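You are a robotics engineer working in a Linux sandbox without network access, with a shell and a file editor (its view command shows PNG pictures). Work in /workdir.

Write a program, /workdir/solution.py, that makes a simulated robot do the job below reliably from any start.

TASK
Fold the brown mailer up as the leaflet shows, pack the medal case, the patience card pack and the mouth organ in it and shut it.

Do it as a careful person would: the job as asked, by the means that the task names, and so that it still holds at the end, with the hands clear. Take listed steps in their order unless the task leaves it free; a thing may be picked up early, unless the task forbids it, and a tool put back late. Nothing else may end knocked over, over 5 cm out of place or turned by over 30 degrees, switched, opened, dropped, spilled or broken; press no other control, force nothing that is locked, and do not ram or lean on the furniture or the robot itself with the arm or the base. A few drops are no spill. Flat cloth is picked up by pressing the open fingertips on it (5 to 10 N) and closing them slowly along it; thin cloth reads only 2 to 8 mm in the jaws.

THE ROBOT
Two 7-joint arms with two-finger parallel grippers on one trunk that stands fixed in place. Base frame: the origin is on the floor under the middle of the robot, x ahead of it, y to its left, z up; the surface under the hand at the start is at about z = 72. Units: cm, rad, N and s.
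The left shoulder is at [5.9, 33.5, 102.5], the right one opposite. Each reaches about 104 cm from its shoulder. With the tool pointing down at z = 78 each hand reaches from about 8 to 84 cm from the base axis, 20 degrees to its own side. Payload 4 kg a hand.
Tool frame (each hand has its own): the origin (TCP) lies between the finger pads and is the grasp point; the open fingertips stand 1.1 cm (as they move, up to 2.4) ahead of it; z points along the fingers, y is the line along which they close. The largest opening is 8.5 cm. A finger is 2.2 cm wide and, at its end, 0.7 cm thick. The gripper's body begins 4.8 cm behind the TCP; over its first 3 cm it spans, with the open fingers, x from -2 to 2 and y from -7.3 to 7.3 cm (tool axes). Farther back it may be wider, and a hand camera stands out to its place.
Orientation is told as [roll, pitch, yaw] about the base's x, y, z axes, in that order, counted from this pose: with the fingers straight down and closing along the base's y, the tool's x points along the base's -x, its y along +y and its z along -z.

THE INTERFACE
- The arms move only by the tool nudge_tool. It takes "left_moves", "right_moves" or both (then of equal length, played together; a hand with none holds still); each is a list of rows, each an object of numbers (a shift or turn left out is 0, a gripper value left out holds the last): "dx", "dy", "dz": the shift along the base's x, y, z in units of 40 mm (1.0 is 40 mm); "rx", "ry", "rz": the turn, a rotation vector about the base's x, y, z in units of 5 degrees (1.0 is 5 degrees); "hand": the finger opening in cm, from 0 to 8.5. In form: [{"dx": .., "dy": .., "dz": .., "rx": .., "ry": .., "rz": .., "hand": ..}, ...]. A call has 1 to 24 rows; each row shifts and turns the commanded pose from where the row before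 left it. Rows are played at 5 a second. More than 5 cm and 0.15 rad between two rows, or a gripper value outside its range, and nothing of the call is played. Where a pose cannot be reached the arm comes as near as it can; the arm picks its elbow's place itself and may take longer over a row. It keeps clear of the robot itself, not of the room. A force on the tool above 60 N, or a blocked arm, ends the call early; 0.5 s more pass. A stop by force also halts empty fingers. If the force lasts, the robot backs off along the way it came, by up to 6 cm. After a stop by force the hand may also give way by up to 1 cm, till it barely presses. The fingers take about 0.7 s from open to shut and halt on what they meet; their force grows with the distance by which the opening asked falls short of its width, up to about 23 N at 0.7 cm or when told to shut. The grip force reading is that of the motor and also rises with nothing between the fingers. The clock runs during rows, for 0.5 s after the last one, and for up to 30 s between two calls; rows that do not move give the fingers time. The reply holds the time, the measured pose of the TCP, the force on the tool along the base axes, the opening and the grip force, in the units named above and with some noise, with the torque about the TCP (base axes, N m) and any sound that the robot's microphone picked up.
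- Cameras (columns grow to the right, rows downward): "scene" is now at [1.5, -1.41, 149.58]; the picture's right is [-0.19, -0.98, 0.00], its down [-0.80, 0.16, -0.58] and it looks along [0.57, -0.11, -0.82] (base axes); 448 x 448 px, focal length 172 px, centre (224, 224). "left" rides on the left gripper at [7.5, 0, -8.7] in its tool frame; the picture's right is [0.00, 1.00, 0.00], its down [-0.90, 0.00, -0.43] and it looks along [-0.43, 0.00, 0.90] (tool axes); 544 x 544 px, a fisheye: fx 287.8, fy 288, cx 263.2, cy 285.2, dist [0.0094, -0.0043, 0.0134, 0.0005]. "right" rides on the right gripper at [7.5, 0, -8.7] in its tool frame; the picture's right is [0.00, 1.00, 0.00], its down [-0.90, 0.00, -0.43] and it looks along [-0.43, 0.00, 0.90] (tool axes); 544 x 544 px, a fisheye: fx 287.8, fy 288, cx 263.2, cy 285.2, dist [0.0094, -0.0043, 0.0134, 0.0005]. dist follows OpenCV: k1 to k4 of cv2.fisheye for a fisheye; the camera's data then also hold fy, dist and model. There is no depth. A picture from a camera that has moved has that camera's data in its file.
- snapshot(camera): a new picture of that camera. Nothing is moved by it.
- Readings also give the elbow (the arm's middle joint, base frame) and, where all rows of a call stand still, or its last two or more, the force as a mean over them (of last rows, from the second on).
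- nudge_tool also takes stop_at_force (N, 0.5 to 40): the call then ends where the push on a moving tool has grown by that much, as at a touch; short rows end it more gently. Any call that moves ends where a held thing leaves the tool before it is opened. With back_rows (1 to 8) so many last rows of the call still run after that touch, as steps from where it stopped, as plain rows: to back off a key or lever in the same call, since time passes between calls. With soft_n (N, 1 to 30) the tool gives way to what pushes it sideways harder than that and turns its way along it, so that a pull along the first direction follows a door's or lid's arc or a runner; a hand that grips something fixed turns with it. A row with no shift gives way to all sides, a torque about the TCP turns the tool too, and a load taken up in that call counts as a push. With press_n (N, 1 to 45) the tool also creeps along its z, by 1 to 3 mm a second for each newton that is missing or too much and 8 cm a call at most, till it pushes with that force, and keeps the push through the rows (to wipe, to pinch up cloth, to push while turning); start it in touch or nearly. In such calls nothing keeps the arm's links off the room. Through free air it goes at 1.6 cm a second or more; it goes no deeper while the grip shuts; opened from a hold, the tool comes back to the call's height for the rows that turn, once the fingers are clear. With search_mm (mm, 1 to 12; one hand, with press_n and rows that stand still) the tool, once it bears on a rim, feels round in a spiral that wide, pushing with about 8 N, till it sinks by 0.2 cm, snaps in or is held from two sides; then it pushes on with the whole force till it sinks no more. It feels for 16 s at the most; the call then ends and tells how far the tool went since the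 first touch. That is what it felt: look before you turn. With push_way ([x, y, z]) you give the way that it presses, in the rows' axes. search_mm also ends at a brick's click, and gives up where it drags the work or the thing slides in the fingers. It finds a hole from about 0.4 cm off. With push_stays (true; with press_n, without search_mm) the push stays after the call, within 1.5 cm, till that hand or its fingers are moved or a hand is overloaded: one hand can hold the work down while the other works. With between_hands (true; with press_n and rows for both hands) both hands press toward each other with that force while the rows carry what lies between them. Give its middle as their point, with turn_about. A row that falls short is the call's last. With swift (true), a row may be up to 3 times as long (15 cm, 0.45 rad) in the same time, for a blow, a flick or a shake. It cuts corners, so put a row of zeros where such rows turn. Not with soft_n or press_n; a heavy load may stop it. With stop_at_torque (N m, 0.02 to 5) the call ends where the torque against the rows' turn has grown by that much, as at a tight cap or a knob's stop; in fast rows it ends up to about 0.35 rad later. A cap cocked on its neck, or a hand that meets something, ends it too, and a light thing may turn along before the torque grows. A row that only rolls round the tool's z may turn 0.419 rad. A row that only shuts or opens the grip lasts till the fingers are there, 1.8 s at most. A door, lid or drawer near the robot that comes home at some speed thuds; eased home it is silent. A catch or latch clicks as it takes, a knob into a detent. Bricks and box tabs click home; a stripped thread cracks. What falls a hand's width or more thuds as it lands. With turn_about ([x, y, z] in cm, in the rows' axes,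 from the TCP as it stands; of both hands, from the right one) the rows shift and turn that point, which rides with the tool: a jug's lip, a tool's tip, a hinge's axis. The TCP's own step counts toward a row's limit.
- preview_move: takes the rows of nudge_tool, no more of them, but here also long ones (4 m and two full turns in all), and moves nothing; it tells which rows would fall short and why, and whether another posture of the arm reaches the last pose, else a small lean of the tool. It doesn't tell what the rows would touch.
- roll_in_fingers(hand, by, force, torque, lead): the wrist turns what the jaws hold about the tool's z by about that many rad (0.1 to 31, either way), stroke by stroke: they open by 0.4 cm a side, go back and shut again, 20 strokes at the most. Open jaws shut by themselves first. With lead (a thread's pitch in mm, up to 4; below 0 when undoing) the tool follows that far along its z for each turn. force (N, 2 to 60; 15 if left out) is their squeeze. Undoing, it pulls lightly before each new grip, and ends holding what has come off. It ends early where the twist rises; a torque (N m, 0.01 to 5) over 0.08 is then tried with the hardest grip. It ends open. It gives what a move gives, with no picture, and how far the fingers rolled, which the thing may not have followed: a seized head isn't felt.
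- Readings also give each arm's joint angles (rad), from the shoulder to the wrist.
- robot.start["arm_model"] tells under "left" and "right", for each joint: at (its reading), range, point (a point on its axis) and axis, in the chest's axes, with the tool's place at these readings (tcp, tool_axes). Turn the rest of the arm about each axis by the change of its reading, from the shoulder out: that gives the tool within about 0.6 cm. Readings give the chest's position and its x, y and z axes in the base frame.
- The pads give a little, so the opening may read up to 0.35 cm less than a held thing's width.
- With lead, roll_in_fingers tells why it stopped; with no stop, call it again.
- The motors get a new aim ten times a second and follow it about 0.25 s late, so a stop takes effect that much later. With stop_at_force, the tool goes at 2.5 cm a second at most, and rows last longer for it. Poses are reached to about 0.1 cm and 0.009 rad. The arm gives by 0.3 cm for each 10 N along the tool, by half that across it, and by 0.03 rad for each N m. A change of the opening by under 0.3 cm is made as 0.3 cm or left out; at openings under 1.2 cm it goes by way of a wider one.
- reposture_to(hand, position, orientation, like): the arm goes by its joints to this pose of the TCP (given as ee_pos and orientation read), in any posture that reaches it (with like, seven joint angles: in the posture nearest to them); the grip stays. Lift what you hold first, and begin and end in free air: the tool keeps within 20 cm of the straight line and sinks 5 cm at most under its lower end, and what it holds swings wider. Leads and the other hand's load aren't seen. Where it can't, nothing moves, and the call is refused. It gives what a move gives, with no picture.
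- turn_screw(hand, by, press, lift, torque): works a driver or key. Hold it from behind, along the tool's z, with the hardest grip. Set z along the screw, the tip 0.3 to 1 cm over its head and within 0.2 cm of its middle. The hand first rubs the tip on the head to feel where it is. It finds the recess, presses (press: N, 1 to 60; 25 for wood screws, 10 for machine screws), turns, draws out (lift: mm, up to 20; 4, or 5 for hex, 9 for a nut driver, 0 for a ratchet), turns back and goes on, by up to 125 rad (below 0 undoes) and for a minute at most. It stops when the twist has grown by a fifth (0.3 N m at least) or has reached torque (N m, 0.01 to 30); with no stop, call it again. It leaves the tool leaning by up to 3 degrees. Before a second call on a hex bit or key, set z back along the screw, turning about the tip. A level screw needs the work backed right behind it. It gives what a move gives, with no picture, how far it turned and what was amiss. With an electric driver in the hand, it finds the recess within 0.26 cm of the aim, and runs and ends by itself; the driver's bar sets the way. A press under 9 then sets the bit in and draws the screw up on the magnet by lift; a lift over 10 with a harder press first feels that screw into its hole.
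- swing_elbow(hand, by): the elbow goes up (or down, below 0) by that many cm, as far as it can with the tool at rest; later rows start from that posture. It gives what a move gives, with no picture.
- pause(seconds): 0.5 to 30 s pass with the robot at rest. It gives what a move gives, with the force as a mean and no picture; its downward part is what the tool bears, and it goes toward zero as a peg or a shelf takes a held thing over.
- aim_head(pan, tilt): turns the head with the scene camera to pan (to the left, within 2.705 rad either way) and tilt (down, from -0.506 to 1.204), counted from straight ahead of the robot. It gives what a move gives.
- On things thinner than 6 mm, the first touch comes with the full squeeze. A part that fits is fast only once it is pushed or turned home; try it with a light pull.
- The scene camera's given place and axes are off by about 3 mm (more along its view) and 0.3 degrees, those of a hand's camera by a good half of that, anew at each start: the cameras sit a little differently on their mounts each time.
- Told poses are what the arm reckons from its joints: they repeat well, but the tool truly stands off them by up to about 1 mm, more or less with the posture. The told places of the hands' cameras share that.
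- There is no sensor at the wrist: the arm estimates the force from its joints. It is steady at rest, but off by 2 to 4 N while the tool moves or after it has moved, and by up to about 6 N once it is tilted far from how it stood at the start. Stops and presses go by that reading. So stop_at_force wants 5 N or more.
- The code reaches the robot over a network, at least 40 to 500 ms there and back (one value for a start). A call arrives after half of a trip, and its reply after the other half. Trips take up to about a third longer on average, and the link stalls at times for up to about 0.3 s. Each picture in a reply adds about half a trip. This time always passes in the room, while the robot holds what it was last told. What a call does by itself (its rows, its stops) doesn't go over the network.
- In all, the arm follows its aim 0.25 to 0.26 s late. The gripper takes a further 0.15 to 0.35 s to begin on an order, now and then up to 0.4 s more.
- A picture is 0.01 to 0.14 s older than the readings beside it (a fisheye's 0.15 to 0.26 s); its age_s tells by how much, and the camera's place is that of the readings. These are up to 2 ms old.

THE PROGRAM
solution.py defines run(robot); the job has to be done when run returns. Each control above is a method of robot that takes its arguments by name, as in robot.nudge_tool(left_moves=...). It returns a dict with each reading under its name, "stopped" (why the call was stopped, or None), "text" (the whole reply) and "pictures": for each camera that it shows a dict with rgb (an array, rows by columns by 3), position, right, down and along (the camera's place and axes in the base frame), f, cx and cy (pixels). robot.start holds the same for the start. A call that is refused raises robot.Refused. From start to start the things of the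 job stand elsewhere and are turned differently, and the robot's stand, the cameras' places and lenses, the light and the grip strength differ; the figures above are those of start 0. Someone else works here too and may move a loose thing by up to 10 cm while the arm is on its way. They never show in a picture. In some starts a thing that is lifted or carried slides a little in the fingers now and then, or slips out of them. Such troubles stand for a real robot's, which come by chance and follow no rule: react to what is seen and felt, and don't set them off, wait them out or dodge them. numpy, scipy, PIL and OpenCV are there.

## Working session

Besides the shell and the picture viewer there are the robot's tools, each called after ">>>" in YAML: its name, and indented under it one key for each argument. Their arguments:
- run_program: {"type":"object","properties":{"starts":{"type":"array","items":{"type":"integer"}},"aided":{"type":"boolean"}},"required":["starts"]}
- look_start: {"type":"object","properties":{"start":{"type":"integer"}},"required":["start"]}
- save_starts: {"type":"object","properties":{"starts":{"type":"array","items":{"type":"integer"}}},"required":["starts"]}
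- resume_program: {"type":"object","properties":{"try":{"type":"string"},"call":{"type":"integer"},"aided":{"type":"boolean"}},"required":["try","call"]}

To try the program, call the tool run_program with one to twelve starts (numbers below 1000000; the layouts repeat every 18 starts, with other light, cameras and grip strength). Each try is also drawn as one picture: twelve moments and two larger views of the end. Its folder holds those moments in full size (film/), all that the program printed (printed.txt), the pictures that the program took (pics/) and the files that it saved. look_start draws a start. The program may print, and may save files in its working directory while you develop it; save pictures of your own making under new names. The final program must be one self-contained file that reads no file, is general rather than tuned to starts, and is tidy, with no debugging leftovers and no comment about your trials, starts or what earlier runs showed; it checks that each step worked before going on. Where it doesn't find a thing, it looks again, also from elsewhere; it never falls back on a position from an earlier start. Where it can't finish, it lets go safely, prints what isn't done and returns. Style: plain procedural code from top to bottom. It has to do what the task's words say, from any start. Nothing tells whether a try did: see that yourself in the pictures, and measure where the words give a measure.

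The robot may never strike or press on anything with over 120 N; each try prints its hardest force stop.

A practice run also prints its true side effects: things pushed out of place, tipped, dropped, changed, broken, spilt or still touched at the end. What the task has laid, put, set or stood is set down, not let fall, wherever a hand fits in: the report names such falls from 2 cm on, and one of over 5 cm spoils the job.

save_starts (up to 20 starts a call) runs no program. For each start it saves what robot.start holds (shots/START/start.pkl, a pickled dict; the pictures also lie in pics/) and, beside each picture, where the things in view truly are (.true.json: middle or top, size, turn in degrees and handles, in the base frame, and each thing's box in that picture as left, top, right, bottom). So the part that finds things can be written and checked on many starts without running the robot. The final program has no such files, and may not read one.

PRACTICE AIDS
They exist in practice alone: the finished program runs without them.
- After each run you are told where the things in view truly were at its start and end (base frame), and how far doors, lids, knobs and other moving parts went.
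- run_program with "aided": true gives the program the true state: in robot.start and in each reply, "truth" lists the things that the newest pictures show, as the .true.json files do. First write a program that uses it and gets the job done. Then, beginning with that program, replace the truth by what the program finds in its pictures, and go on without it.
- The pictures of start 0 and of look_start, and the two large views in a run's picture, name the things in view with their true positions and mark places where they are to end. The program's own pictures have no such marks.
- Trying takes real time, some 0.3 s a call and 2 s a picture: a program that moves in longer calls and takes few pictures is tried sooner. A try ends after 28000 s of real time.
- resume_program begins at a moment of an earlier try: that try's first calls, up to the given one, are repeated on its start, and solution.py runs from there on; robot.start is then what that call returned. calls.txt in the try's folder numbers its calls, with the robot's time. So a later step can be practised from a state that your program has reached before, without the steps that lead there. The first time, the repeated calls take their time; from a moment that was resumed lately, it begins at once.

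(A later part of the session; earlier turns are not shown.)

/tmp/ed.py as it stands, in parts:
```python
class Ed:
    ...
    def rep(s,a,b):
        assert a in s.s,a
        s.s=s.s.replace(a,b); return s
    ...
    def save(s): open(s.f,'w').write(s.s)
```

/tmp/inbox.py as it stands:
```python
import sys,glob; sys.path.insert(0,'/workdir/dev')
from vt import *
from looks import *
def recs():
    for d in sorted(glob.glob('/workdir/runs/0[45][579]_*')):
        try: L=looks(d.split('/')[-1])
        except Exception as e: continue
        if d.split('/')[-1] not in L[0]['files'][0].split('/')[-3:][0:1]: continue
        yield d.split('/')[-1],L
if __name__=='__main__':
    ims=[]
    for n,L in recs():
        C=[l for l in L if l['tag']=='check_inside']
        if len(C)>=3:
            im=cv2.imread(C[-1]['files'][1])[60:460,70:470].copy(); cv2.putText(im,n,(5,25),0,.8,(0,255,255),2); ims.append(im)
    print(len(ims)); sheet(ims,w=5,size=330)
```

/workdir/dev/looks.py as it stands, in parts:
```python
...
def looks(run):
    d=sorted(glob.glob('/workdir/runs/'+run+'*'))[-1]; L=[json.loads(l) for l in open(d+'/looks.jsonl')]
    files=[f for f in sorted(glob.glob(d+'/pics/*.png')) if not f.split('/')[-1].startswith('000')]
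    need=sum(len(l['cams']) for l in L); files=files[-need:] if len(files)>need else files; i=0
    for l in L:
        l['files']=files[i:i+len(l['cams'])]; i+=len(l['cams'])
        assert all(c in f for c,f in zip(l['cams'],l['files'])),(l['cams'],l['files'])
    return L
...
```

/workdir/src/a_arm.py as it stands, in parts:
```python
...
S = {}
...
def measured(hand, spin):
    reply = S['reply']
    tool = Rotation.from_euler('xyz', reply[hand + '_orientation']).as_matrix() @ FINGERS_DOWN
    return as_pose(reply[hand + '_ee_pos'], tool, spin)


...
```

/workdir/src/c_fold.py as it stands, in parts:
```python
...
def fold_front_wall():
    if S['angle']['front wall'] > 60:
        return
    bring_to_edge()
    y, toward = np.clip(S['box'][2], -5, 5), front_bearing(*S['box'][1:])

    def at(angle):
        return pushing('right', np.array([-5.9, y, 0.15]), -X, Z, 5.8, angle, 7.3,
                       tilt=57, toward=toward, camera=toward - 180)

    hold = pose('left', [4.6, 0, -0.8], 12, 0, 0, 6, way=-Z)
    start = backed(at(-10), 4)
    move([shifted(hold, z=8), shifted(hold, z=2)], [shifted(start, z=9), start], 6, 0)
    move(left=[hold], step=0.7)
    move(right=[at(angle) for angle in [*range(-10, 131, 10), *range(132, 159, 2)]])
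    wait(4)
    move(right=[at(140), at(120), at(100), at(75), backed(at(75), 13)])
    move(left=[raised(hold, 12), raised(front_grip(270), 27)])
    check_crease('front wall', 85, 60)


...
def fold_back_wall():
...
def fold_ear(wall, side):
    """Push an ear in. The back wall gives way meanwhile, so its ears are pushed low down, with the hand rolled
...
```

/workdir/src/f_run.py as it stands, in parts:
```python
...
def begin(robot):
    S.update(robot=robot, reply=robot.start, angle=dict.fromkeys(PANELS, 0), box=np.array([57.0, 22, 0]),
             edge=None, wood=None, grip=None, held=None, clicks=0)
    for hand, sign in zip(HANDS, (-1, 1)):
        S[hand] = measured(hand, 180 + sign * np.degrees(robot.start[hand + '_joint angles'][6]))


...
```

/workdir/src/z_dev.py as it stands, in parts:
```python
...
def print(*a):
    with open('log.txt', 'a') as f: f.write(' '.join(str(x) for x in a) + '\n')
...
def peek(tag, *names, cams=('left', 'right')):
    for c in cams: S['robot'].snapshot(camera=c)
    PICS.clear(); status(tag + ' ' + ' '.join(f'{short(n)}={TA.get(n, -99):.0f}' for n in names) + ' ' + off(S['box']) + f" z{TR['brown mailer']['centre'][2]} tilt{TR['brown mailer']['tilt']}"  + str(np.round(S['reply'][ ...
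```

```bash
cd /workdir; cat src/b_see.py
```

```text
# ---------------------------------------------------------------- matching outlines to pictures

def blurred(image, sigma):
    return cv2.GaussianBlur(image.astype(np.float32), (0, 0), sigma)


def edge_maps(colour):
    """The picture's edges as complex numbers with twice their direction, from sharp to blurred, less the wood's grain."""
    red, green, blue = np.moveaxis(blurred(colour, 0.8), -1, 0)
    field = 0
    for channel in ((red + green + blue) / 3, 2 * (green - blue), 2 * (red - green)):
        down, across = np.gradient(channel)
        field = field + (down - 1j * across)**2
    field /= np.abs(field) + 5 * np.median(np.abs(field)) + 1e-9
    *maps, grain = [blurred(field.real, sigma) + 1j * blurred(field.imag, sigma) for sigma in (0.9, 1.8, 3, 12)]
    return [edges - grain for edges in maps]


def prepared(picture, hand):
    """A hand camera's picture with its log colours, its edges, and the faces behind which the fingers hide things."""
    picture = {key: np.asarray(value) for key, value in picture.items()}
    picture['axes'] = np.float32([picture['right'], picture['down'], picture['along']]).T
    picture['colour'] = np.log(picture['rgb'] + np.float32(8))
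    picture['edges'] = edge_maps(picture['colour'])
    q, half, tip = measured(hand, 0), opening(hand) / 2, tip_length(opening(hand)) + 1
    finger = np.array([(0, 0.85 * half, tip), (0, half + 1.8, tip), (0, 9.5, -5), (0, 9, -12), (0, 0.85 * half, -12)])
    palm = np.array([(0, 5, -4.8), (0, -5, -4.8), (0, -5, -12), (0, 5, -12)])
    picture['fingers'] = [q[:3] + face @ axes(q).T for face in (finger, finger * (1, -1, 1), palm)]
    return picture


def take_pictures(*hands):
    wait(0.5)
    for hand in HANDS:
        S[hand] = measured(hand, S[hand][5])
    S['pictures'] = {hand: prepared(S['robot'].snapshot(camera=hand)['pictures'][hand], hand) for hand in hands}
    return list(S['pictures'].values())


def project(picture, points):
    """Where points show in the picture, as column + row * 1j, or 0 where they are out of view."""
    x, y, z = np.moveaxis((points - picture['position']).astype(np.float32) @ picture['axes'], -1, 0)
    radius = np.hypot(x, y) + 1e-6
    angle = np.arctan2(radius, z)
    scale = angle * np.polyval([*picture['dist'][::-1], 1], angle**2) / radius
    column, row = picture['cx'] + picture['f'] * scale * x, picture['cy'] + picture['fy'] * scale * y
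    inside = (angle < 1.08) & (np.minimum(column, row) > 3) & (np.maximum(column, row) < len(picture['rgb']) - 4)
    return (column + 1j * row) * inside


def sample(image, at):
    return image[np.rint(at.imag).astype(int), np.rint(at.real).astype(int)]


def hidden(picture, points, faces=()):
    """Which points lie behind the fingers or behind one of these flat, convex faces."""
    rays, behind = points - picture['position'], False
    for face in [*faces, *picture['fingers']]:
        corners = face - picture['position']
        normal = np.cross(face[1] - face[0], face[2] - face[0])
        facing = np.sign(corners[0] @ normal)
        depth = (rays - corners[0]) @ normal * facing / np.linalg.norm(normal)
        sides = rays @ np.cross(corners, np.roll(corners, -1, 0)).T * facing
        behind = behind | (depth > 0.25) & (sides >= 0).all(-1)
    return behind


def visible_edges(picture, place, outlines, faces, spacing):
    """Points on the outlines that the camera can see, and the pieces of outline that they stand for."""
    points, pieces = [], []
    for outline in outlines:
        for a, b in zip(outline, outline[1:]):
            count = int(np.linalg.norm(b - a) / spacing) + 1
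            points += list(a + np.outer(np.arange(count) + 0.5, b - a) / count)
            pieces += [(b - a) / count] * count
    points, pieces = np.array(points), np.array(pieces)
    seen = ~hidden(picture, world(points, place), [world(face, place) for face in faces])
    return points[seen], pieces[seen]


def agreement(pictures, seen, place, shifts, level):
    """For each shift from place, how well the pictures' edges run along the outlines that should be seen,
    and how many pixels long those are. Outlines that fall together count once."""
    total, pixels = 0, 100
    for picture, (points, pieces) in zip(pictures, seen):
        starts, ends = project(picture, world(points, place)), project(picture, world(points + pieces / 10, place))
        along = 10 * (ends - starts) * (starts != 0) * (ends != 0)
        cells = np.unique(np.round(starts / 8), return_inverse=True)[1]
        length = np.abs(along) / np.maximum(1, np.bincount(cells, np.minimum(np.abs(along), 12))[cells] / 12)
        at = project(picture, world(points, place) + shifts[:, None])
        total += (sample(picture['edges'][level], at) * (at != 0) @ (length * np.exp(-2j * np.angle(along)))).real
        pixels += length.sum()
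    return total / pixels, pixels


def steps_within(most, step):
    return np.arange(-int(most / step), int(most / step) + 1) * step


def fit(pictures, outlines, faces, place, reach, turn, level=2):
    """How well the outlines match at best, and at which x, y and yaw within reach and turn of place."""
    cell, notch = ((0.1, 0.33), (0.28, 1.0), (0.7, 2.5))[level]
    seen = [visible_edges(picture, place, outlines, faces, 0.1 + 4 * cell) for picture in pictures]
    grid, turns = steps_within(reach, cell), steps_within(turn, notch)
    shifts = np.array([(x, y, 0) for x in grid for y in grid])
    scores = np.array([agreement(pictures, seen, place + by * Z, shifts, level)[0] for by in turns])
    peaks = scores * (scores == maximum_filter(scores.reshape(-1, len(grid), len(grid)), 3).reshape(scores.shape))
    best = zip(*np.unravel_index(np.argsort(-peaks, axis=None)[:1 + int(reach / 2)], scores.shape))
    found = [(scores[i, j], place + turns[i] * Z + shifts[j]) for i, j in best]
    if level:
        found = [fit(pictures, outlines, faces, near, 1.5 * cell, 2 * notch, level - 1) for _, near in found]
    return max(found, key=lambda match: match[0])


def find_table_edge(picture):
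    """The x at which the wood's yellow ends toward the robot, or None."""
    xs, ys = np.arange(28, 54, 0.1), np.arange(-5, 56)
    at = project(picture, xs[:, None, None] * X + ys[:, None] * Y + TABLE * Z)
    yellow = sample(blurred(picture['colour'] @ [0.5, 0.5, -1], 0.8), at)
    rise = (np.clip(yellow[4:] - yellow[:-4], -0.2, 0.2) * (at[4:] != 0) * (at[:-4] != 0)).mean(1)
    return xs[rise.argmax() + 2] if rise.max() > 0.035 else None


# ---------------------------------------------------------------- seeing the mailer

def sided(name, side):
    return ('left ' if side > 0 else 'right ') + name


def list_panels():
    """Each panel's parent and its outline in the flat blank, from one end of its hinge round to the other."""
    def whole(half, mirror=(1, -1)):
        return np.vstack([half, np.multiply(half, mirror)[::-1]])

    wall = whole([(5.9, 9.48), (13.2, 9.48)])
    ear = np.array([(6.3, 9.48), (6.3, 14.95), (11.6, 14.95), (12.9, 12.3), (13.0, 9.48)])
    wing = np.array([(13.45, 8.7), (14.5, 11.3), (16.1, 13.4), (18.2, 15), (21.65, 15), (23.9, 8.7)])
    strips = {'outer wall': [(5.9, 9.82), (5.9, 17.12)], 'wall top': [(5.6, 17.12), (5.6, 17.81)],
              'inner wall': [(5.6, 17.81), (5.3, 24.7)]}
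    panels = {'bottom': (None, whole([(-5.9, 0), (-5.9, 9.82), (5.9, 9.82)])),
              'front wall': ('bottom', wall * (-1, 1)),
              'back wall': ('bottom', wall),
              'lid': ('back wall', whole([(13.2, 8.7), (24.65, 8.7)])),
              'flap': ('lid', whole([(24.65, 8.2), (29.2, 8.2), (30.7, 7.5), (31.35, 6)]))}
    for side in (1, -1):
        panels[sided('front ear', side)] = 'front wall', ear * (-1, side)
        panels[sided('back ear', side)] = 'back wall', ear * (1, side)
        panels[sided('wing', side)] = 'lid', wing * (1, side)
        parent = 'bottom'
        for strip, half in strips.items():
            panels[sided(strip, side)] = parent, whole(half, (-1, 1)) * (1, side)
            parent = sided(strip, side)
    return {name: (parent, np.c_[outline, [0.15] * len(outline)]) for name, (parent, outline) in panels.items()}


PANELS = list_panels()


def lineage(name):
    return [name, *lineage(PANELS[name][0])] if name else []


def mailer_faces(angles, without=()):
    """Both faces of each panel when the creases stand at these angles, but for the panels beyond some creases."""
    faces = []
    for name, (_, outline) in PANELS.items():
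        if not set(without) & set(lineage(name)):
            pair = np.array([outline - 0.15 * Z, outline + 0.15 * Z])
            for crease in filter(angles.get, lineage(name)):
                first, second, *_, last = PANELS[crease][1]
                axis = (last - first) / np.linalg.norm(last - first) * np.sign(np.cross(last - first, second - first)[2])
                pair = (pair - first) @ turned(axis, angles[crease]).T + first
            faces += list(pair)
    return faces


def fit_crease(pictures, box, angles, crease):
    """The angle of a crease at which the mailer explains most edges and lacks fewest."""
    def score(angle, level):
        faces = mailer_faces({**angles, crease: angle})
        seen = [visible_edges(picture, box, faces, faces, 0.7) for picture in pictures]
        match, pixels = agreement(pictures, seen, box, np.zeros((1, 3)), level)
        return (match[0] - 0.06) * pixels

    rough = max(range(-6, 115, 4), key=lambda angle: score(angle, 1))
    return max(range(rough - 3, rough + 4), key=lambda angle: score(angle, 0))


def fit_mailer(pictures, creases, reach, turn):
    """How well the mailer matches at best, at which place, and with which angles of these creases.
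    Where they are not as expected, it is placed a second time, without the panels beyond them."""
    options = []
    for unsure in ((), creases):
        angles = dict(S['angle'])
        box = fit(pictures, mailer_faces(angles, unsure), mailer_faces(angles), S['box'], reach, turn)[1]
        for crease in creases:
            angles[crease] = fit_crease(pictures, box, angles, crease)
        options.append((*fit(pictures, mailer_faces(angles), mailer_faces(angles), box, 0.6, 1, 1), angles))
        if all(abs(angles[crease] - S['angle'][crease]) < 20 for crease in creases):
            break
    return max(options, key=lambda option: option[0])


def distance(a, b):
    """How far the mailer's corners go, roughly, from one place to another."""
    return np.linalg.norm([a[0] - b[0], a[1] - b[1], wrap(a[2] - b[2]) / 4])


def find_mailer(pictures, creases, reach, turn, doubt=1.0):
    """Take the mailer's place and the angles of these creases from the pictures. False where it is not seen.
    A place far from the known one has to match better by the factor doubt."""
    best = fit_mailer(pictures, creases, 2, 6)
    if reach and best[0] < 0.2:
        far = fit_mailer(pictures, creases, reach, turn)
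        best = far if far[0] > doubt * max(best[0], 0.08) else best
    if best[0] > 0.08:
        _, S['box'], S['angle'] = best
    return best[0] > 0.08


def look(*creases, weight=0.6):
    """Check with both hands' cameras that the mailer is where it was left, and measure the angles of these creases.
    A small difference corrects its place by the share weight."""
    known, pictures = S['box'], take_pictures(*HANDS)
    require(find_mailer(pictures, creases, 0 if S['grip'] else 12, 30, 1.3), 'the mailer is not seen')
    require(distance(S['box'], known) < 2.5, 'the mailer has moved')
    if distance(S['box'], known) < 0.9:
        S['box'] = known + weight * (S['box'] - known)


def check_crease(crease, usual, least, *loose):
    """See that a crease has stayed folded, and measure anew the loose ones."""
    S['angle'][crease] = usual
    look(*loose, crease)
    require(S['angle'][crease] > least, f'the {crease} has not stayed folded')
    S['angle'][crease] = usual


def survey(creases=()):
    """Search for the table's edge and the mailer from above, from several places if need be."""
    for x, y, turn in ((0, 0, 60), (4, 13, 90), (4, -13, 180)):
        move(left=[raised(S['left'], 31), pose('left', [x, y, 30], camera=0)], left_gap=6)
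        pictures = take_pictures(*HANDS)
        S['edge'] = S['edge'] or find_table_edge(pictures[0])
        if S['edge'] and find_mailer(pictures, creases, 20, turn):
            return
    raise Stuck("the mailer or the table's edge is not seen")


# ---------------------------------------------------------------- seeing the things

# Colours are ranges of log(red / green) and log(green / blue), counted from those of the table's wood.
THINGS = {
    'medal case': {'size': (9.0, 5.0, 1.7), 'colour': [(0.1, -0.8), (2, -0.08)], 'y': 4.35},
    'patience card pack': {'size': (6.8, 4.7, 1.7), 'colour': [(-2, -2), (-0.05, -0.13)], 'y': -4.2},
    'mouth organ': {'size': (10.0, 2.7, 1.9), 'colour': [(-0.32, -0.6), (-0.03, -0.13)], 'y': 0.0},
}
BOARD = 1.2


def hues(picture):
    return blurred(picture['colour'], 1) @ np.float32([[1, 0], [-1, 1], [0, -1]])


def plan_view(middle, reach, height):
    steps = steps_within(reach, 0.25)
    return (middle[0] + steps[:, None, None]) * X + (middle[1] + steps[:, None]) * Y + (TABLE + height) * Z


def wood_hues(picture):
    at = project(picture, plan_view((S['edge'] + 25, -10), 24, 0))
    return tuple(np.median(sample(hues(picture), at[at != 0]), 0))


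def spot(picture, name, middle, reach):
    """How well a patch of the thing's colour and size stands out at best within reach of middle, and its x, y and yaw."""
    length, width, thickness = THINGS[name]['size']
    points = plan_view(middle, reach + 7, BOARD + thickness)
    at = project(picture, points)
    low, high = np.add(THINGS[name]['colour'], S['wood'])
    seen = sample(hues(picture), at)
    alike = ((seen > low) & (seen < high)).all(-1) & (at != 0) & ~hidden(picture, points)
    allowed = (np.linalg.norm(points[..., :2] - middle[:2], axis=-1) < reach) & (points[..., 0] > S['edge'])
    options = []
    for yaw in range(0, 180, 5):
        outside = (np.abs(plan_view((0, 0), 7.5, 0) @ turned(Z, yaw))[..., :2] - [length / 2, width / 2]).max(-1)
        inner, ring = outside < 0, (outside > 0.6) & (outside < 2)
        scores = cv2.filter2D(np.float32(alike), -1, inner / inner.sum() - 1.5 * ring / ring.sum()) * allowed
        options.append((scores.max(), *points[np.unravel_index(scores.argmax(), scores.shape)][:2], yaw))
    score, *place = max(options)
    return score, np.array(place)


def rectangle(name, margin=0.0):
    corners = np.array([(1, 1, 0), (-1, 1, 0), (-1, -1, 0), (1, -1, 0), (1, 1, 0)])
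    return corners * (np.array(THINGS[name]['size']) / 2 + margin)


def fit_thing(picture, name, place, heights, roll=0, reach=1.5, turn=8):
    """How well the thing's edges and printed border match at best, at which place, and at which of these heights."""
    top = THINGS[name]['size'][2] * Z
    lines = np.array([rectangle(name), rectangle(name) + top, rectangle(name, -0.33) + top]) @ turned(X, roll).T
    options = [(*fit([picture], lines + z * Z, lines[:2] + z * Z, place, reach, turn), z) for z in heights]
    return max(options, key=lambda option: option[0])


def ground_under(picture, name, place):
    """The height of what a thing lies on: the yellow board or the table."""
    around = rectangle(name, 1.2)
    at = project(picture, world(np.linspace(around[:-1], around[1:], 10).reshape(-1, 3) + BOARD * Z, place))
    red, yellow = (sample(hues(picture), at) - S['wood']).T
    return BOARD if np.percentile(yellow - red, 65) > 0.11 else 0.0


def see_thing(name, near, reach):
    """The middle of a thing's underside and its yaw, if the right camera sees it within reach of the place near."""
    picture, = take_pictures('right')
    S['wood'] = S['wood'] or wood_hues(picture)
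    score, patch = spot(picture, name, near, reach)
    match, place, ground = max((fit_thing(picture, name, guess, [ground_under(picture, name, guess)])
                                for guess in [near, patch][:1 + (score > 0.45)]), key=lambda option: option[0])
    if match > 0.25:
        return np.r_[place[:2], TABLE + ground], place[2]
```

```bash
cd /workdir; cat src/d_pack.py src/e_shut.py src/f_run.py src/z_dev.py; cat mk lg lq /tmp/ed.py /tmp/pk.txt
```

```text
# ---------------------------------------------------------------- packing

LEAN, ROLL = 24, 4.2


def gripping(name, foot, yaw, roll):
    """The right hand on a thing whose underside has its middle at foot, leaning along the thing and rolled with it."""
    _, width, height = THINGS[name]['size']
    thing = turned(Z, yaw) @ turned(X, roll)
    tool = thing @ turned(Y, -LEAN) @ turned(Z, 180) @ FINGERS_DOWN
    tip = foot + width / 2 * abs(cs(roll)[1]) * Z + thing @ [0.2, 0, height - 1.05]
    return as_pose(tip - tip_length(width) * tool[:, 2], tool, MID_SPIN['right'])


def plan_grasp(name, foot, yaw):
    most = np.degrees(np.arcsin(0.7 / THINGS[name]['size'][1]))
    options = [(gripping(name, foot, yaw + flip, roll), roll)
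               for flip in (0, 180) for roll in np.linspace(-most, most, 5)]
    return min(options, key=lambda o: 20 * max(0, wrist_reach('right', o[0]) - 69) + 3 * abs(o[1])
               + abs(o[0][5] - 200) / 20)[0]


def holds(name):
    return abs(opening('right') - THINGS[name]['size'][1] + 0.1) < 0.45


def in_mailer(points):
    return (points - world(0 * Z)) @ turned(Z, S['box'][2])


def find_thing(name):
    """Search the table for a thing from several places, and look at it again from close by."""
    for x, y in ((20, -19), (32, -8), (12, -36), (14, -4)):
        view = np.array([S['edge'] + x, y, TABLE + 28, 0, 0, 180])
        move(right=[raised(S['right'], 14), view], right_gap=8.5)
        found = see_thing(name, view[:3] + 5 * X, 36)
        if found and (np.abs(in_mailer(found[0])[:2]) < (6, 10)).all():
            return None
        if found:
            move(right=[raised(plan_grasp(name, *found), 11)])
            found = see_thing(name, np.r_[found[0][:2], found[1]], 13)
        if found:
            return found


def pick(name, foot, yaw):
    grasp = plan_grasp(name, foot, yaw)
    move(right=[shifted(grasp, z=3)], right_gap=THINGS[name]['size'][1] + 2.4)
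    require(move(right=[grasp], step=1.5, stop_at_force=12), f'the fingers do not get round the {name}')
    move(right_gap=0)
    require(holds(name), f'the {name} is not between the fingers')
    S['held'] = name, grasp


def carry(way, **options):
    """Carry the held thing. False where it is lost on the way."""
    move(right=way, carrying=True, **options)
    if not holds(S['held'][0]):
        S['held'] = None
    return bool(S['held'])


def release():
    move(right_gap=THINGS[S['held'][0]]['size'][1] + 0.5)
    S['held'] = None


def over_slot(name, height):
    """The right hand with a thing this high over its place in the mailer, rolled so as to clear the side wall."""
    y = THINGS[name]['y']
    foot = world([0.2, y - height * np.tan(np.radians(ROLL * y)), 0.35 + height])
    return gripping(name, foot, S['box'][2], ROLL * y)


def beside_mailer(name):
    return shifted(over_slot(name, 9), -2, -20 - THINGS[name]['y'])


def slid_in_fingers(name):
    """How far the held thing has slid along its length, beyond what the camera may mistake."""
    y, width = THINGS[name]['y'], THINGS[name]['size'][1]
    place = np.r_[world([0.2, y - 9 * np.tan(np.radians(ROLL * y)), 0])[:2], S['box'][2]]
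    heights = 9.35 + width / 2 * abs(cs(ROLL * y)[1]) + np.array([0.3, -0.1, -0.5, -0.9])
    match, seen, _ = fit_thing(S['pictures']['right'], name, place, heights, ROLL * y, reach=2.9, turn=3)
    slid = (seen - place)[:2] @ cs(place[2])
    require(match > 0.15 and abs(slid) < 1.6, f'the {name} has shifted in the fingers')
    return slid - np.clip(slid, -0.2, 0.2)


def put_in(name):
    beside = beside_mailer(name)
    require(carry([shifted(S['right'], z=3), shifted(beside, z=-5), beside]), f'the {name} has slipped from the fingers')
    look(weight=0)
    if not carry([over_slot(name, 9)]):
        return
    look()
    if not carry([over_slot(name, 9)]):
        return
    slid = slid_in_fingers(name)
    entry, floor = (shifted(over_slot(name, height), -slid) for height in (9, 0))
    if carry([entry, floor], step=1.2, stop_at_force=12):
        require(S['right'][2] < floor[2] + 3, f'the {name} does not go in')
        release()
    move(right=[entry])


def draw_to_slot(name, place, height):
    """Draw a thing that lies askew in the mailer to its place, with the fingertips on its top."""
    def on_top(x, y, turn, z):
        tip = [x, y, height + THINGS[name]['size'][2] + z]
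        return pose('right', tip, LEAN + 1.5 * abs(y), 180 + 8 * y, turn, 1.5, way=-Z)

    x, y, _ = in_mailer(np.r_[place[:2], TABLE])
    turn = np.clip(wrap(2 * (place[2] - S['box'][2])) / 2, -15, 15)
    move(right=[on_top(x, y, turn, 8), on_top(x, y, turn, 1)], right_gap=1.5)
    move(right=[on_top(x, y, turn, -0.3), on_top(0.3, np.clip(y, -4.3, 4.3), 0, -0.3)], step=0.5, stop_at_force=25)
    move(right=[shifted(S['right'], z=2), over_slot(name, 9)])


def check_inside(name):
    """See that a thing lies in the mailer and leaves room for the flap and the wings."""
    for _ in range(3):
        move(right=[over_slot(name, 9)], right_gap=THINGS[name]['size'][1] + 2)
        look()
        slot = np.r_[world([0.2, THINGS[name]['y'], 0])[:2], S['box'][2]]
        match, place, height = fit_thing(S['pictures']['right'], name, slot, [0.3])
        if match < 0.22:
            match, place, height = fit_thing(S['pictures']['right'], name, S['box'], [0.3, 2.0], reach=8, turn=90)
        corners = in_mailer(world(rectangle(name), place))
        require(match > 0.19 and (np.abs(corners[:, :2]) < (6.5, 9.7)).all(), f'the {name} is not seen in the mailer')
        if corners[:, 0].min() > -5.4 and np.abs(corners[:, 1]).max() < 8:
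            break
        draw_to_slot(name, place, height)
    move(right=[beside_mailer(name)])


def pack(name):
    stand_mailer()
    found = find_thing(name)
    if found:
        pick(name, *found)
        put_in(name)
    else:
        move(right=[beside_mailer(name)])
    check_inside(name)

# ---------------------------------------------------------------- shutting

def on_lid(distance, y):
    """A point of the upright lid, at this distance from its hinge."""
    return np.array([5.9, y, 0.15]) + (7.3 + distance) * swing(X, Z, 89.5)[0]


def take_lid():
    def at(short):
        return backed(pose('left', on_lid(7.6, 7.4), 48, 90, 90), short)

    if S['grip'] != 'lid':
        stand_mailer()
        move(left=[at(12)], left_gap=5)
        look(weight=0.3)
        move(left=[at(12), at(0)])
        pinch('left', 'lid')
        S['grip'] = 'lid'


def fold_flap():
    def at(angle):
        tilt, toward, camera = (np.interp(angle, [0, 120], values) for values in ((35, 45), (235, 205), (10, 20)))
        return pushing('right', on_lid(11.45, -3), Z, -X, 4.8, angle, 6.55, tilt=tilt, toward=toward, camera=camera)

    take_lid()
    move(right=[raised(S['right'], 30), shifted(at(-15), z=3.5), at(-15)], right_gap=0)
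    move(right=[at(angle) for angle in np.linspace(-15, 122, 13)[1:]])
    wait(3)
    move(right=[at(90), at(55), backed(at(55), 4)])
    check_crease('flap', 68, 45)


def fold_wing(hand, side, most):
    skew = 10 if side > 0 else -22

    def at(angle):
        return pushing(hand, on_lid(4.6, 8.7 * side), side * Y, -X, 4.9, angle, 6.3,
                       tilt=68, toward=90 * side + skew, camera=skew)

    start = backed(at(-28), 6)
    move_hand(hand, [shifted(start, -10, 2 * side, 4), start, at(-28)], 0)
    move_hand(hand, [at(angle) for angle in np.linspace(-28, most, 15)[1:]])
    wait(4)
    move_hand(hand, [at(125), at(95), backed(at(80), 7)])
    check_crease(sided('wing', side), 96, 62)


def fold_right_wing():
    take_lid()
    fold_wing('right', -1, 170)
    S['grip'] = None
    move(left_gap=5)
    move(left=[backed(S['left'], 12)])


def fold_left_wing():
    stand_mailer()
    hold = pose('right', [-5.9, -3, 4.3], 15, 270, 270)
    move(right=[shifted(backed(hold, 9), -3, -4), backed(hold, 6), hold], right_gap=4)
    pinch('right', 'front wall')
    S['grip'] = 'front wall'
    fold_wing('left', 1, 168)
    S['grip'] = None
    move(right_gap=3)
    move(right=[backed(hold, 4.5), shifted(backed(hold, 4.5), -5, -5, 2)])
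    leave_mailer('right', 90)


def tuck_lid():
    """With one fingertip on the lid and one on the flap, curl the flap in behind the front wall and press the lid down."""
    gap = 4.6
    hinge = np.array([5.95, 0, 7.45])

    def astride(lid, corner):
        along, down = swing(X, Z, 180 - lid)
        inward = swing(X, Z, 360 - lid - corner)[1]
        ridge = hinge + 11.45 * along - 0.15 * (down + inward) / (1 + down @ inward)
        run_lid, run_flap = 1 / np.tan(np.radians([lid, lid + corner]))
        depth = gap / (run_lid - run_flap)
        return pose('left', ridge + [depth * run_lid - gap / 2, 0, -depth], camera=90, gap=gap)

    def on_top(lid):
        along, down = swing(X, Z, 180 - lid)
        return pose('left', hinge + 7.9 * along - 0.15 * down - gap / 2 * X, camera=90, gap=gap)

    look(weight=0.3)
    first = 90 - S['angle']['lid']
    if first > 30:
        start = shifted(astride(first, 75), 0.5)
        move(left=[raised(S['left'], 25), shifted(start, *6 * swing(X, Z, 180 - first)[0])], left_gap=gap)
        lids = np.linspace(first - 5, 26, 10)
        move(left=[start] + [astride(lid, np.interp(lid, [48, 85], [59, 74])) for lid in lids], step=1)
    else:
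        move(left=[raised(S['left'], 25), shifted(on_top(22), z=6)], left_gap=gap)
    pressed = move(left=[on_top(lid) for lid in (22, 16, 10, 5, 0, -2)], step=0.7, stop_at_force=20)
    move(left=[shifted(S['left'], z=2), pose('left', [-4, 0, 26], camera=90)])
    require(pressed, 'the lid does not go down')
    wait(3)
    S['angle']['flap'] = 90
    check_crease('lid', 90, 80)


# ---------------------------------------------------------------- the job

def begin(robot):
    S.update(robot=robot, reply=robot.start, angle=dict.fromkeys(PANELS, 0), box=np.array([57.0, 22, 0]),
             edge=None, wood=None, grip=None, held=None, clicks=0)
    for hand, sign in zip(HANDS, (-1, 1)):
        S[hand] = measured(hand, 180 + sign * np.degrees(robot.start[hand + '_joint angles'][6]))


def find_blank():
    park('right', 235, (40, -18, TABLE + 26))
    park('left', 180, (*S['box'][:2], TABLE + 32))
    survey()
    survey()


def free_hands():
    """Set down what is held, let go of the mailer, and take both hands out of the way."""
    if S['held']:
        name, grasp = S['held']
        way = [raised(S['right'], 12), beside_mailer(name)] if S['right'][1] > beside_mailer(name)[1] + 1 else []
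        if carry(way + [shifted(grasp, z=4)]) and carry([shifted(grasp, z=-0.2)], step=1.2, stop_at_force=10):
            release()
    S['grip'] = None
    for hand in HANDS[::-1]:
        if 0.15 < opening(hand) < 1.5:
            move_hand(hand, gap=3)
        if S[hand][2] < TABLE + 25:
            move_hand(hand, [backed(S[hand], 7)], stop_at_force=25)
    leave_mailer('right', 180, 29)
    leave_mailer('left', 180, 29)


def attempt(step, arguments, creases):
    """Do a step. Where it fails, free the hands, look at the mailer and these creases afresh, and try again."""
    for tried in range(4):
        try:
            if tried:
                free_hands()
                survey(creases)
                leave_mailer('left', 180, 29)
            return step(*arguments)
        except (Stuck, S['robot'].Refused) as trouble:
            print(f'Try {tried + 1} failed: {trouble}.')
    raise Stuck('four tries have failed')


def list_steps():
    """What is to be done, by which function with which arguments, and the creases that may move in it."""
    steps = [('finding the blank', find_blank, (), ()),
             ('the front wall', fold_front_wall, (), ('front wall',)),
             ('the back wall', fold_back_wall, (), ('back wall', 'front wall'))]
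    for side in (1, -1):
        for wall in ('front', 'back'):
            ear = sided(wall + ' ear', side)
            steps.append((f'the {ear}', fold_ear, (wall, side), ('back wall', ear)))
    for side in (-1, 1):
        steps.append((f"the {sided('side wall', side)}", fold_side_wall, (side,), ('back wall',)))
    steps += [(f'packing the {name}', pack, (name,), ()) for name in THINGS]
    return steps + [('the flap', fold_flap, (), ('flap',)),
                    ('the right wing', fold_right_wing, (), ('right wing',)),
                    ('the left wing', fold_left_wing, (), ('left wing',)),
                    ('shutting the lid', tuck_lid, (), ('lid', 'flap'))]


def run(robot):
    begin(robot)
    steps = list_steps()
    try:
        while steps:
            attempt(*steps[0][1:])
            del steps[0]
        print('The mailer is folded, packed and shut.')
    except Stuck as trouble:
        print(f"Stopped: {trouble}. Not done: {', '.join(step[0] for step in steps)}.")
        with suppress(Stuck, robot.Refused):
            free_hands()


# ---- dev
import json, sys, traceback, time
def print(*a):
    with open('log.txt', 'a') as f: f.write(' '.join(str(x) for x in a) + '\n')
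def status(tag=''):
    r = S['reply']; s = f"{tag:10s} t={r['time']:.0f}"
    for h in HANDS:
        e = measured(h, S[h][5]) - S[h]
        s += f" |{h[0]} e{np.round(e[:3], 1).tolist()} F{np.round(r[h + '_force']).astype(int).tolist()} g{r[h + '_finger_gap']:.1f}"
    print(s.replace(', ', ',').replace('-0.0', '0').replace('0.0', '0'))
TR = {}; TA = {}; PICS = []
def absorb(r):
    for t in r.get('truth', []):
        TR[t['name']] = t
        if 'now' in t: TA[t['name'].replace('brown mailer ', '').replace('tuck ', '').replace('lid wing', 'wing')] = t['now']
def true_box():
    m = TR['brown mailer']; return np.array([*m['centre'][:2], wrap(m['yaw'] + 90, S['box'][2])])
def short(n): return ''.join(w[0] for w in n.split()).upper()
class Spy:
    def __init__(s, r): s.r = r
    def __getattr__(s, k): return getattr(s.r, k)
    def snapshot(s, camera):
        r = s.r.snapshot(camera=camera); absorb(r); PICS.append(camera); return r
def caller(depth=2):
    f = sys._getframe(depth)
    while f.f_code.co_name in ('look', 'check_crease', 'survey', 'move_hand', 'move', 'carry', 'wait', 'take_pictures', '<lambda>'): f = f.f_back
    return f.f_code.co_name
def record(tag, guess):
    with open('looks.jsonl', 'a') as f: f.write(json.dumps(dict(tag=tag, cams=PICS[:], time=S['reply']['time'], guess=list(guess), box=list(true_box()), angle=TA, belief=S['angle'], things={n: TR.get(n) for n in THINGS}, gaps=[opening(h) for h in HANDS]), default=float) + '\n')
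    PICS.clear()
def off(b):
    t = true_box(); e = turned(Z, -t[2]) @ np.r_[(b - t)[:2], 0]; return f'{e[0]:.1f},{e[1]:.1f},{wrap(b[2] - t[2]):.0f}'.replace('-0.0', '0').replace('0.0', '0')
_fit_mailer = fit_mailer; MATCH = []
def fit_mailer(*a, **k):
    r = _fit_mailer(*a, **k); MATCH.append(r[0]); return r
_find_mailer = find_mailer
def find_mailer(pictures, creases, *a):
    g = S['box']; MATCH.clear(); ok = _find_mailer(pictures, creases, *a); tag = caller(); record(tag, g)
    print(f"  [{tag}] {S['reply']['time']:.0f}s {np.round(true_box(), 1).tolist()} was {off(g)} saw {off(S['box'])} m", *[f'{m:.2f}'[1:] for m in MATCH], *[f"{short(n)}={TA.get(n, 0):.0f}>{S['angle'][n]}" for n in creases], '' if ok else 'UNSEEN')
    return ok
_fit_thing = fit_thing
def fit_thing(picture, name, *a, **k):
    m, p, z = _fit_thing(picture, name, *a, **k); t = TR.get(name); tag = sys._getframe(1).f_code.co_name
    if PICS: record(name, S['box'])
    if t and m > 0.2 or tag != '<genexpr>':
        line = f"   {tag[:5]} {name[:5]} {t['centre']} {t['yaw']} tilt {t['tilt']} m{m:.2f} off {p[0] - t['centre'][0]:.1f},{p[1] - t['centre'][1]:.1f},{wrap(2 * (p[2] - t['yaw'])) / 2:.0f} z{z:.1f}"
        if S.get('line', '')[:45] != line[:45]: print(line)
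        S['line'] = line
    return m, p, z
_take_in = take_in
def take_in(r):
    _take_in(r)
    notes = [l[:130] for l in r['text'].split('\n') if not l.startswith(('time:', 'left_', 'right_', 'chest', 'head pan', 'left joints allow', 'right joints allow', 'stops so far'))]
    if notes and ('left the tool' not in notes[0] or S['held']): print('NOTE', caller(), notes)
    if max(np.linalg.norm(r[h + '_force']) for h in HANDS) > 33: status(f'BIG {caller()}')
_require = require
def require(ok, trouble):
    if not ok: status('FAILED ' + trouble)
    _require(ok, trouble)
_run = run
def run(robot):
    absorb(robot.start)
    try: main(Spy(robot))
    except Exception: print(traceback.format_exc()[-900:])
    print('edge', S['edge'], 'cpu', round(time.process_time()))
def peek(tag, *names, cams=('left', 'right')):
    for c in cams: S['robot'].snapshot(camera=c)
    PICS.clear(); status(tag + ' ' + ' '.join(f'{short(n)}={TA.get(n, -99):.0f}' for n in names) + ' ' + off(S['box']) + f" z{TR['brown mailer']['centre'][2]} tilt{TR['brown mailer']['tilt']}"  + str(np.round(S['reply']['right_joint angles'], 1).tolist()))
#!/bin/bash
# usage: ./mk <<EOF (body of main)
cd /workdir; cat src/[a-f]_*.py src/z_dev.py > solution.py; echo "def main(robot):" >> solution.py; sed 's/^/    /' >> solution.py; python3 -m py_compile solution.py; date
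#!/bin/bash
cd /workdir; date; for d in $(ls -d runs/*|tail -${1:-1}); do echo $d $(tail -1 $d/calls.txt); cat $d/log.txt | sed 's/ j\[[^]]*\]//g; s/ [LR][BF]E=\(89\|90\)//g; s/ [LR]OW=90//g; s/-0\.0/0/g' | cut -c1-250; done
#!/usr/bin/env python3
"""only the odd lines of the last n logs"""
import sys,glob,re,os
os.system('date')
for d in sorted(glob.glob('/workdir/runs/*'))[-int(sys.argv[1]):]:
    print('==',d[14:],open(d+'/calls.txt').read().split('\n')[-2])
    for x in open(d+'/log.txt'):
        x=x.rstrip(); m=re.match(r'  \[(\w+)\] (\d+)s (\[.*?\]) was (\S+) saw (\S+) m ([. \d]+)(.*)',x)
        if m:
            was,saw=[[float(v) for v in m[i].split(',')] for i in (4,5)]; big=lambda e,l:(e[0]**2+e[1]**2)**.5>l or abs(e[2])>2.5
            ang=[(n,int(a),int(b)) for n,a,b in re.findall(r'(\w+)=(-?\d+)>(-?\d+)',m[7]) if 'OW' not in n or int(b)<80]
            if not(big(saw,.75) or big(was,.75) and m[1] not in('find_blank','shove') and not (m[1]=='tuck_lid' and ang) or any(abs(a-b)>11 for n,a,b in ang) or max(map(float,m[6].split()))<.115 or 'UNSEEN' in x or any(('E' in n and a<79) or (n in('LW','RW') and a<91) or (n=='L' and a<89) for n,a,b in ang)): continue
        m=re.match(r'   (\S+) (\w+) (\[.*?\]) (\S+) tilt (\S+) m(\S+) off (\S+),(\S+),(\S+) z',x)
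        if m and float(m[6])>.26 and abs(float(m[7]))<.5 and abs(float(m[8]))<(.8 if m[1]=='slid_' else .5) and abs(float(m[9]))<4: continue
        if x.startswith('NOTE lock_side_wall') and "['heard: click, click']" in x or x.startswith('edge') or x.startswith('NOTE put_in ["stopped in row 9'): continue
        print(x[:230].replace('-0.0','0'))
class Ed:
    def __init__(s,f): s.f='/workdir/src/'+f; s.s=open(s.f).read()
    def rep(s,a,b):
        assert a in s.s,a
        s.s=s.s.replace(a,b); return s
    def cut(s,a,b,new):
        i=s.s.index(a); j=s.s.index(b,i) if b else len(s.s); s.s=s.s[:i]+new+s.s[j:]; return s
    def save(s): open(s.f,'w').write(s.s)
def pk(tag, cam='right'):
    r = S['robot'].snapshot(camera=cam)
    PICS.clear(); seen = {t['name'].replace('brown mailer ', ''): t.get('now') for t in r['truth']}
    status(f"{tag} {[seen.get(n) for n in N]} {off(S['box']) if 'brown mailer' in TR else ''}")
```

```bash
cd /workdir; ls runs | tail -20; sed -n 1,70p runs/057_start13/calls.txt | cut -c1-150; head -20 runs/057_start13/log.txt | cut -c1-200; cat /tmp/inbox3.py
```

```text
049_start1
049_start2
049_start4
049_start5
049_start6
050_start1
051_start1
052_start1
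053_start1
054_start1
055_start1
056_start1
057_start10
057_start11
057_start12
057_start13
057_start8
057_start9
058_start9
059_start13
1 7.2 s reposture_to
2 16.9 s reposture_to
3 18.3 s nudge_tool
4 19.5 s pause
5 19.6 s snapshot
6 19.9 s snapshot
7 37.1 s nudge_tool
8 38.2 s pause
9 38.4 s snapshot
10 38.6 s snapshot
11 56.5 s nudge_tool
12 61.9 s nudge_tool
13 65.4 s nudge_tool
14 66.6 s nudge_tool
15 70.6 s nudge_tool
16 71.7 s pause
17 71.8 s snapshot
18 72.1 s snapshot
19 90.4 s nudge_tool
20 92.2 s nudge_tool
21 98.3 s nudge_tool
22 99.9 s nudge_tool
23 104.5 s pause
24 106.7 s nudge_tool
25 107.7 s nudge_tool
26 111.0 s nudge_tool
27 112.1 s pause
28 112.2 s snapshot
29 112.5 s snapshot
30 118.5 s nudge_tool
31 120.1 s nudge_tool
32 124.0 s nudge_tool
33 125.4 s nudge_tool
34 127.2 s nudge_tool
35 128.3 s pause
36 128.4 s snapshot
37 128.7 s snapshot
38 136.2 s nudge_tool
39 137.4 s nudge_tool
40 143.2 s nudge_tool
41 147.9 s pause
42 151.1 s nudge_tool
43 152.1 s nudge_tool
44 153.1 s nudge_tool
45 156.6 s nudge_tool
46 157.7 s pause
47 157.8 s snapshot
48 158.1 s snapshot
49 164.9 s nudge_tool
50 166.6 s nudge_tool
51 167.4 s nudge_tool
52 170.8 s nudge_tool
53 173.9 s nudge_tool
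54 178.5 s pause
55 180.1 s nudge_tool
56 181.2 s pause
57 181.4 s snapshot
58 181.6 s snapshot
59 184.7 s nudge_tool
60 186.5 s nudge_tool
61 189.6 s nudge_tool
62 194.2 s pause
63 196.2 s nudge_tool
64 197.3 s pause
65 197.4 s snapshot
66 197.7 s snapshot
67 205.7 s nudge_tool
68 207.1 s nudge_tool
69 213.2 s nudge_tool
70 215.0 s nudge_tool
  [find_blank] 20s [62.0, 27.9, 0.0] was -5.0,-5.9,0 saw 0.1,0.1,-0 m .02 .12 
  [find_blank] 38s [62.0, 27.9, 0.0] was 0.1,0.1,-0 saw 0.1,0.2,-0 m .12 .12 
  [shove] 72s [48.1, 32.6, 30.0] was 0.9,1.0,-2 saw 0.1,0.3,-0 m .15 .15 
  [fold_front_wall] 112s [48.9, 33.2, 26.0] was -0.9,0.1,4 saw 0.2,-0.1,0 m .19 .19 FW=82>82 
  [fold_back_wall] 128s [57.5, 27.0, 135.0] was 0,0,0 saw 0.3,0,0 m .17 .17 FW=82>79 
  [fold_back_wall] 158s [57.6, 27.1, 135.0] was 0.2,0.1,0 saw 0,0,0 m .17 .17 BW=73>74 
  [fold_ear] 181s [57.4, 27.0, 135.0] was -0.1,-0.1,0 saw -0.3,-0.1,0 m .19 BW=68>69 LFE=86>85 
  [fold_ear] 197s [57.5, 27.1, 135.0] was -0.1,0.1,0 saw -0.3,0.6,-0 m .21 BW=63>62 LBE=81>87 
  [fold_ear] 225s [54.6, 28.1, 312.0] was 0,-0.1,0 saw -0.4,0.1,1 m .21 BW=63>63 RFE=85>83 
  [fold_ear] 242s [54.6, 28.1, 312.0] was 0,-0.1,0 saw -0.3,-0.5,0 m .20 BW=61>62 RBE=84>84 
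  [fold_side_wall] 256s [54.5, 28.7, 312.0] was 0.5,-0.5,0 saw -0.2,-0.5,-0 m .16 
FAILED a side wall has not clicked home t=277 |l e[0,0,0] F[-1,-3,2] g0.3 |r e[-0.1,0,-0.1] F[0,1,-3] g0
Try 1 failed: a side wall has not clicked home.
  [attempt] 308s [54.3, 29.0, 312.0] was 0.4,-0.5,-0 saw 0,0.2,-0 m .16 .09 BW=74>75 
  [take_front_wall] 328s [54.3, 29.0, 312.0] was 0,0.2,-0 saw -0.1,-0.1,1 m .21 
  [fold_side_wall] 342s [54.3, 28.3, 313.0] was 0.4,-0.1,-1 saw -0.2,0.1,-2 m .15 
FAILED a side wall has not clicked home t=366 |l e[0,0,0] F[-1,-3,2] g0.3 |r e[-0.1,-0.1,0.1] F[-2,0,-5] g0
Try 2 failed: a side wall has not clicked home.
  [attempt] 396s [53.8, 28.8, 313.0] was 0.7,0.1,-2 saw -0.9,0.3,0 m .11 .09 BW=74>58 
  [take_front_wall] 418s [53.8, 28.8, 313.0] was -0.9,0.3,0 saw -0.2,0.1,0 m .13 .13 
from inbox import *
np.set_printoptions(precision=2,suppress=True,linewidth=200)
def med(p,pts,place):
    W=world(pts,place); W=W[~hidden(p,W)]; at=project(p,W)
    return np.median(sample(hues(p),at[at!=0]),0)
def top(name): 
    r=rectangle(name,-0.5); return np.linspace(np.linspace(r[0],r[1],12),np.linspace(r[3],r[2],12),6).reshape(-1,3)
for n,L in recs():
    C=[l for l in L if l['tag']=='check_inside']
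    if len(C)<3: continue
    s=f'{n[4:]:8s}'
    for k,l in ((0,C[0]),(1,C[1]),(2,C[-1])):
        p=pics(l)[1]; S['box']=np.array(l['box']); card=med(p,np.linspace((5.75,-7,9),(5.75,7,9),40),S['box'])
        for j,name in enumerate(THINGS):
            if (k,j) not in ((0,0),(0,1),(1,1),(1,2),(2,2)): continue
            h=med(p,top(name)+2.1*Z,np.r_[world([0.2,THINGS[name]['y'],0])[:2],S['box'][2]])-card
            s+=f" |{name[:3]}{'+' if j<=k else '-'} {h[0]:5.2f} {h[1]:5.2f}"
    print(s,card)
```

```bash
cd /workdir; cat > /tmp/e1.py <<'E'
exec(open('/tmp/ed.py').read())
e=Ed('c_fold.py')
e.rep("*range(132, 159, 2)]])","*range(132, 169, 3)]])")
e.save()
E
python3 /tmp/e1.py
./mk <<'E'
begin(robot)
S['edge']=40.0; S['box']=np.array([48.2,32.9,30.0])
S['left']=measured('left',40); S['right']=measured('right',235)
global wait
_w=wait
def wait(s):
    _w(s)
    if s>2: peek('bent','front wall')
fold_front_wall()
fold_back_wall()
for w in ('front','back'): fold_ear(w,1)
E
python3 - <<'E'
import json
print(open('/workdir/runs/057_start13/looks.jsonl').readline()[:300])
E
ls runs/057_start13 | head -30; grep -n "left_orientation\|left_joint" runs/057_start13/*.txt | head
```

```text
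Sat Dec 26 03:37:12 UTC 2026
{"tag": "find_blank", "cams": ["left", "right"], "time": 19.5, "guess": [57.0, 22.0, 0.0], "box": [62.0, 27.9, 3.4416913763379853e-15], "angle": {"front wall": 0.0, "right front ear": -0.0, "right outer wall": -0.0, "right wall top": 0.0, "left front ear": -0.0, "right inner wall": 0.0, "back wall":
calls.txt
film
film.png
log.txt
looks.jsonl
pics
printed.txt
solution.py
```

>>> resume_program:
  try: "057_start13"
  call: 18
  aided: true

```text
start 13: the program ran to its end; ended at 185 s after 56 calls; force stops 0; side effects: post box front is still touched; picture: runs/060_start13/film.png
truly, at the start (base frame, cm): brown mailer middle [62.0, 27.9, 72.1], turned -90.0 degrees; medal case middle [68.6, -22.4, 74.0], turned -147.0 degrees; brown mailer inside top [62.4, 27.9, 72.3], turned -90.0 degrees; patience card pack middle [63.1, -14.3, 74.0], turned -161.0 degrees; mouth organ middle [59.0, -5.7, 74.1], turned -145.0 degrees; yellow job board middle [63.6, -14.0, 72.6], turned -151.0 degrees; brown mailer front wall middle [52.5, 27.9, 72.1], turned to 0.0 degrees (shut 90.0, open 0.0); brown mailer right front ear middle [52.6, 15.8, 72.1], turned to -0.0 degrees (shut 90.0, open 0.0); brown mailer right outer wall middle [62.0, 14.4, 72.1], turned to -0.0 degrees (shut 90.0, open 0.0); brown mailer right wall top middle [62.0, 10.4, 72.1], turned to 0.0 degrees (shut 90.0, open 0.0); brown mailer left front ear middle [52.7, 40.0, 72.1], turned to -0.0 degrees (shut 90.0, open 0.0); brown mailer right inner wall middle [62.0, 6.5, 72.1], turned to 0.0 degrees (shut 90.0, open 0.0); brown mailer back wall middle [71.6, 27.9, 72.1], turned to -0.0 degrees (shut 90.0, open 0.0); brown mailer left outer wall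 middle [62.1, 41.4, 72.1], turned to -0.0 degrees (shut 90.0, open 0.0); brown mailer right back ear middle [71.4, 15.7, 72.1], turned to 0.0 degrees (shut 90.0, open 0.0); brown mailer left wall top middle [62.1, 45.4, 72.1], turned to 0.0 degrees (shut 90.0, open 0.0)
truly, at the end (base frame, cm): brown mailer middle [57.7, 27.2, 72.2], turned 46.0 degrees; medal case middle [68.6, -22.4, 74.0], turned -147.0 degrees; brown mailer inside top [57.4, 27.5, 72.3], turned 46.0 degrees; patience card pack middle [63.1, -14.3, 74.0], turned -161.0 degrees; mouth organ middle [59.0, -5.7, 74.1], turned -145.0 degrees; brown mailer front wall middle [61.9, 23.1, 75.8], turned to 89.6 degrees (shut 90.0, open 0.0); brown mailer left front ear middle [53.2, 17.9, 75.7], turned to 84.0 degrees (shut 90.0, open 0.0); brown mailer right front ear middle [71.0, 30.9, 75.7], turned to -24.2 degrees (shut 90.0, open 0.0); brown mailer left inner wall middle [42.8, 11.8, 72.2], turned to -0.0 degrees (shut 90.0, open 0.0); brown mailer back wall middle [52.2, 32.4, 75.4], turned to 63.5 degrees (shut 90.0, open 0.0); brown mailer left back ear middle [47.1, 23.7, 76.5], turned to 81.5 degrees (shut 90.0, open 0.0); brown mailer left wall top middle [45.5, 14.6, 72.2], turned to 0.8 degrees (shut 90.0, open 0.0); brown mailer left outer wall middle [48.3, 17.5, 72.2], turned to 0.0 degrees (shut 90.0, open 0.0); brown mailer right outer wall middle [67.1, 36.9, 72.2], turned to 0.1 degrees (shut 90.0, open 0.0); brown mailer lid middle [49.2, 35.3, 83.8], turned to 0.5 degrees (shut 90.0, open 0.0); brown mailer right back ear middle [60.7, 41.1, 75.3], turned to -0.2 degrees (shut 90.0, open 0.0)
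truly, parts that move: brown mailer front wall turns from 90 (shut) to 0 (open) degrees: 0 at the start, 0 to 153.2 on the way, 89.6 at the end; brown mailer right front ear turns from 90 (shut) to 0 (open) degrees: -0 at the start, -51.5 to -0 on the way, -24.2 at the end; brown mailer right outer wall turns from 90 (shut) to 0 (open) degrees: -0 at the start, -0 to 0.2 on the way, 0.1 at the end; brown mailer right wall top turns from 90 (shut) to 0 (open) degrees: 0 at the start, 0 to 0 on the way, 0 at the end; brown mailer left front ear turns from 90 (shut) to 0 (open) degrees: -0 at the start, -51.5 to 145.5 on the way, 84 at the end; brown mailer right inner wall turns from 90 (shut) to 0 (open) degrees: 0 at the start, 0 to 0 on the way, -0 at the end; brown mailer back wall turns from 90 (shut) to 0 (open) degrees: -0 at the start, -0 to 134.3 on the way, 63.5 at the end; brown mailer left outer wall turns from 90 (shut) to 0 (open) degrees: -0 at the start, -0.1 to 0.1 on the way, 0 at the end
```

```bash
cd /workdir; ./lg 1
```

```text
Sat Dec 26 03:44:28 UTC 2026
runs/060_start13 74 185.2 s snapshot
bent FW=153 -0.9,0.1,4 z72.1 tilt0[1.3,1.1,0.3,1.5,0.1,-0.5,-0.4] t=90 |l e[0.7,0.2,0.9] F[8,0,18] g6.2 |r e[0.1,0,0.9] F[-4,-1,5] g0
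  [fold_front_wall] 98s [48.8, 33.1, 26.0] was -0.6,0.1,4 saw 0.3,-0.1,-0 m .17 .17 FW=88>87 
  [fold_back_wall] 113s [57.5, 27.0, 135.0] was 0,0,0 saw 0.3,0.3,0 m .14 .14 FW=89>22 
bent FW=89 0.2,0.2,0 z72.2 tilt0[1.2,1.0,0.4,2.0,0.1,-0.7,-0.4] t=135 |l e[0,0,0] F[-2,2,1] g0 |r e[0.1,0.2,1.0] F[-5,0,10] g6.1
  [fold_back_wall] 146s [57.6, 27.0, 135.0] was 0.2,0.2,0 saw 0,0.2,-0 m .14 .14 BW=73>73 
bent FW=90 -0.1,0.2,0 z72.2 tilt0[0.8,1.0,-0.1,1.8,-0.2,-0.7,-1.4] t=165 |l e[0,0,0] F[0,-3,1] g0.3 |r e[-0.1,0,0] F[-3,3,-6] g0
  [fold_ear] 168s [57.6, 27.2, 135.0] was -0.1,0.2,0 saw 0.1,0.1,1 m .19 BW=70>72 LFE=84>85 
bent FW=90 0,0.3,-1 z72.2 tilt0[0.6,1.1,-0.5,1.8,-0.1,-0.6,-1.9] t=181 |l e[0,0,0] F[1,-2,2] g0.3 |r e[-0.1,0,0.1] F[-3,2,-4] g0
  [fold_ear] 185s [57.7, 27.2, 136.0] was 0,0.3,-1 saw -0.4,0.6,-0 m .20 BW=64>65 LBE=82>87 
edge 40.0 cpu 19
```

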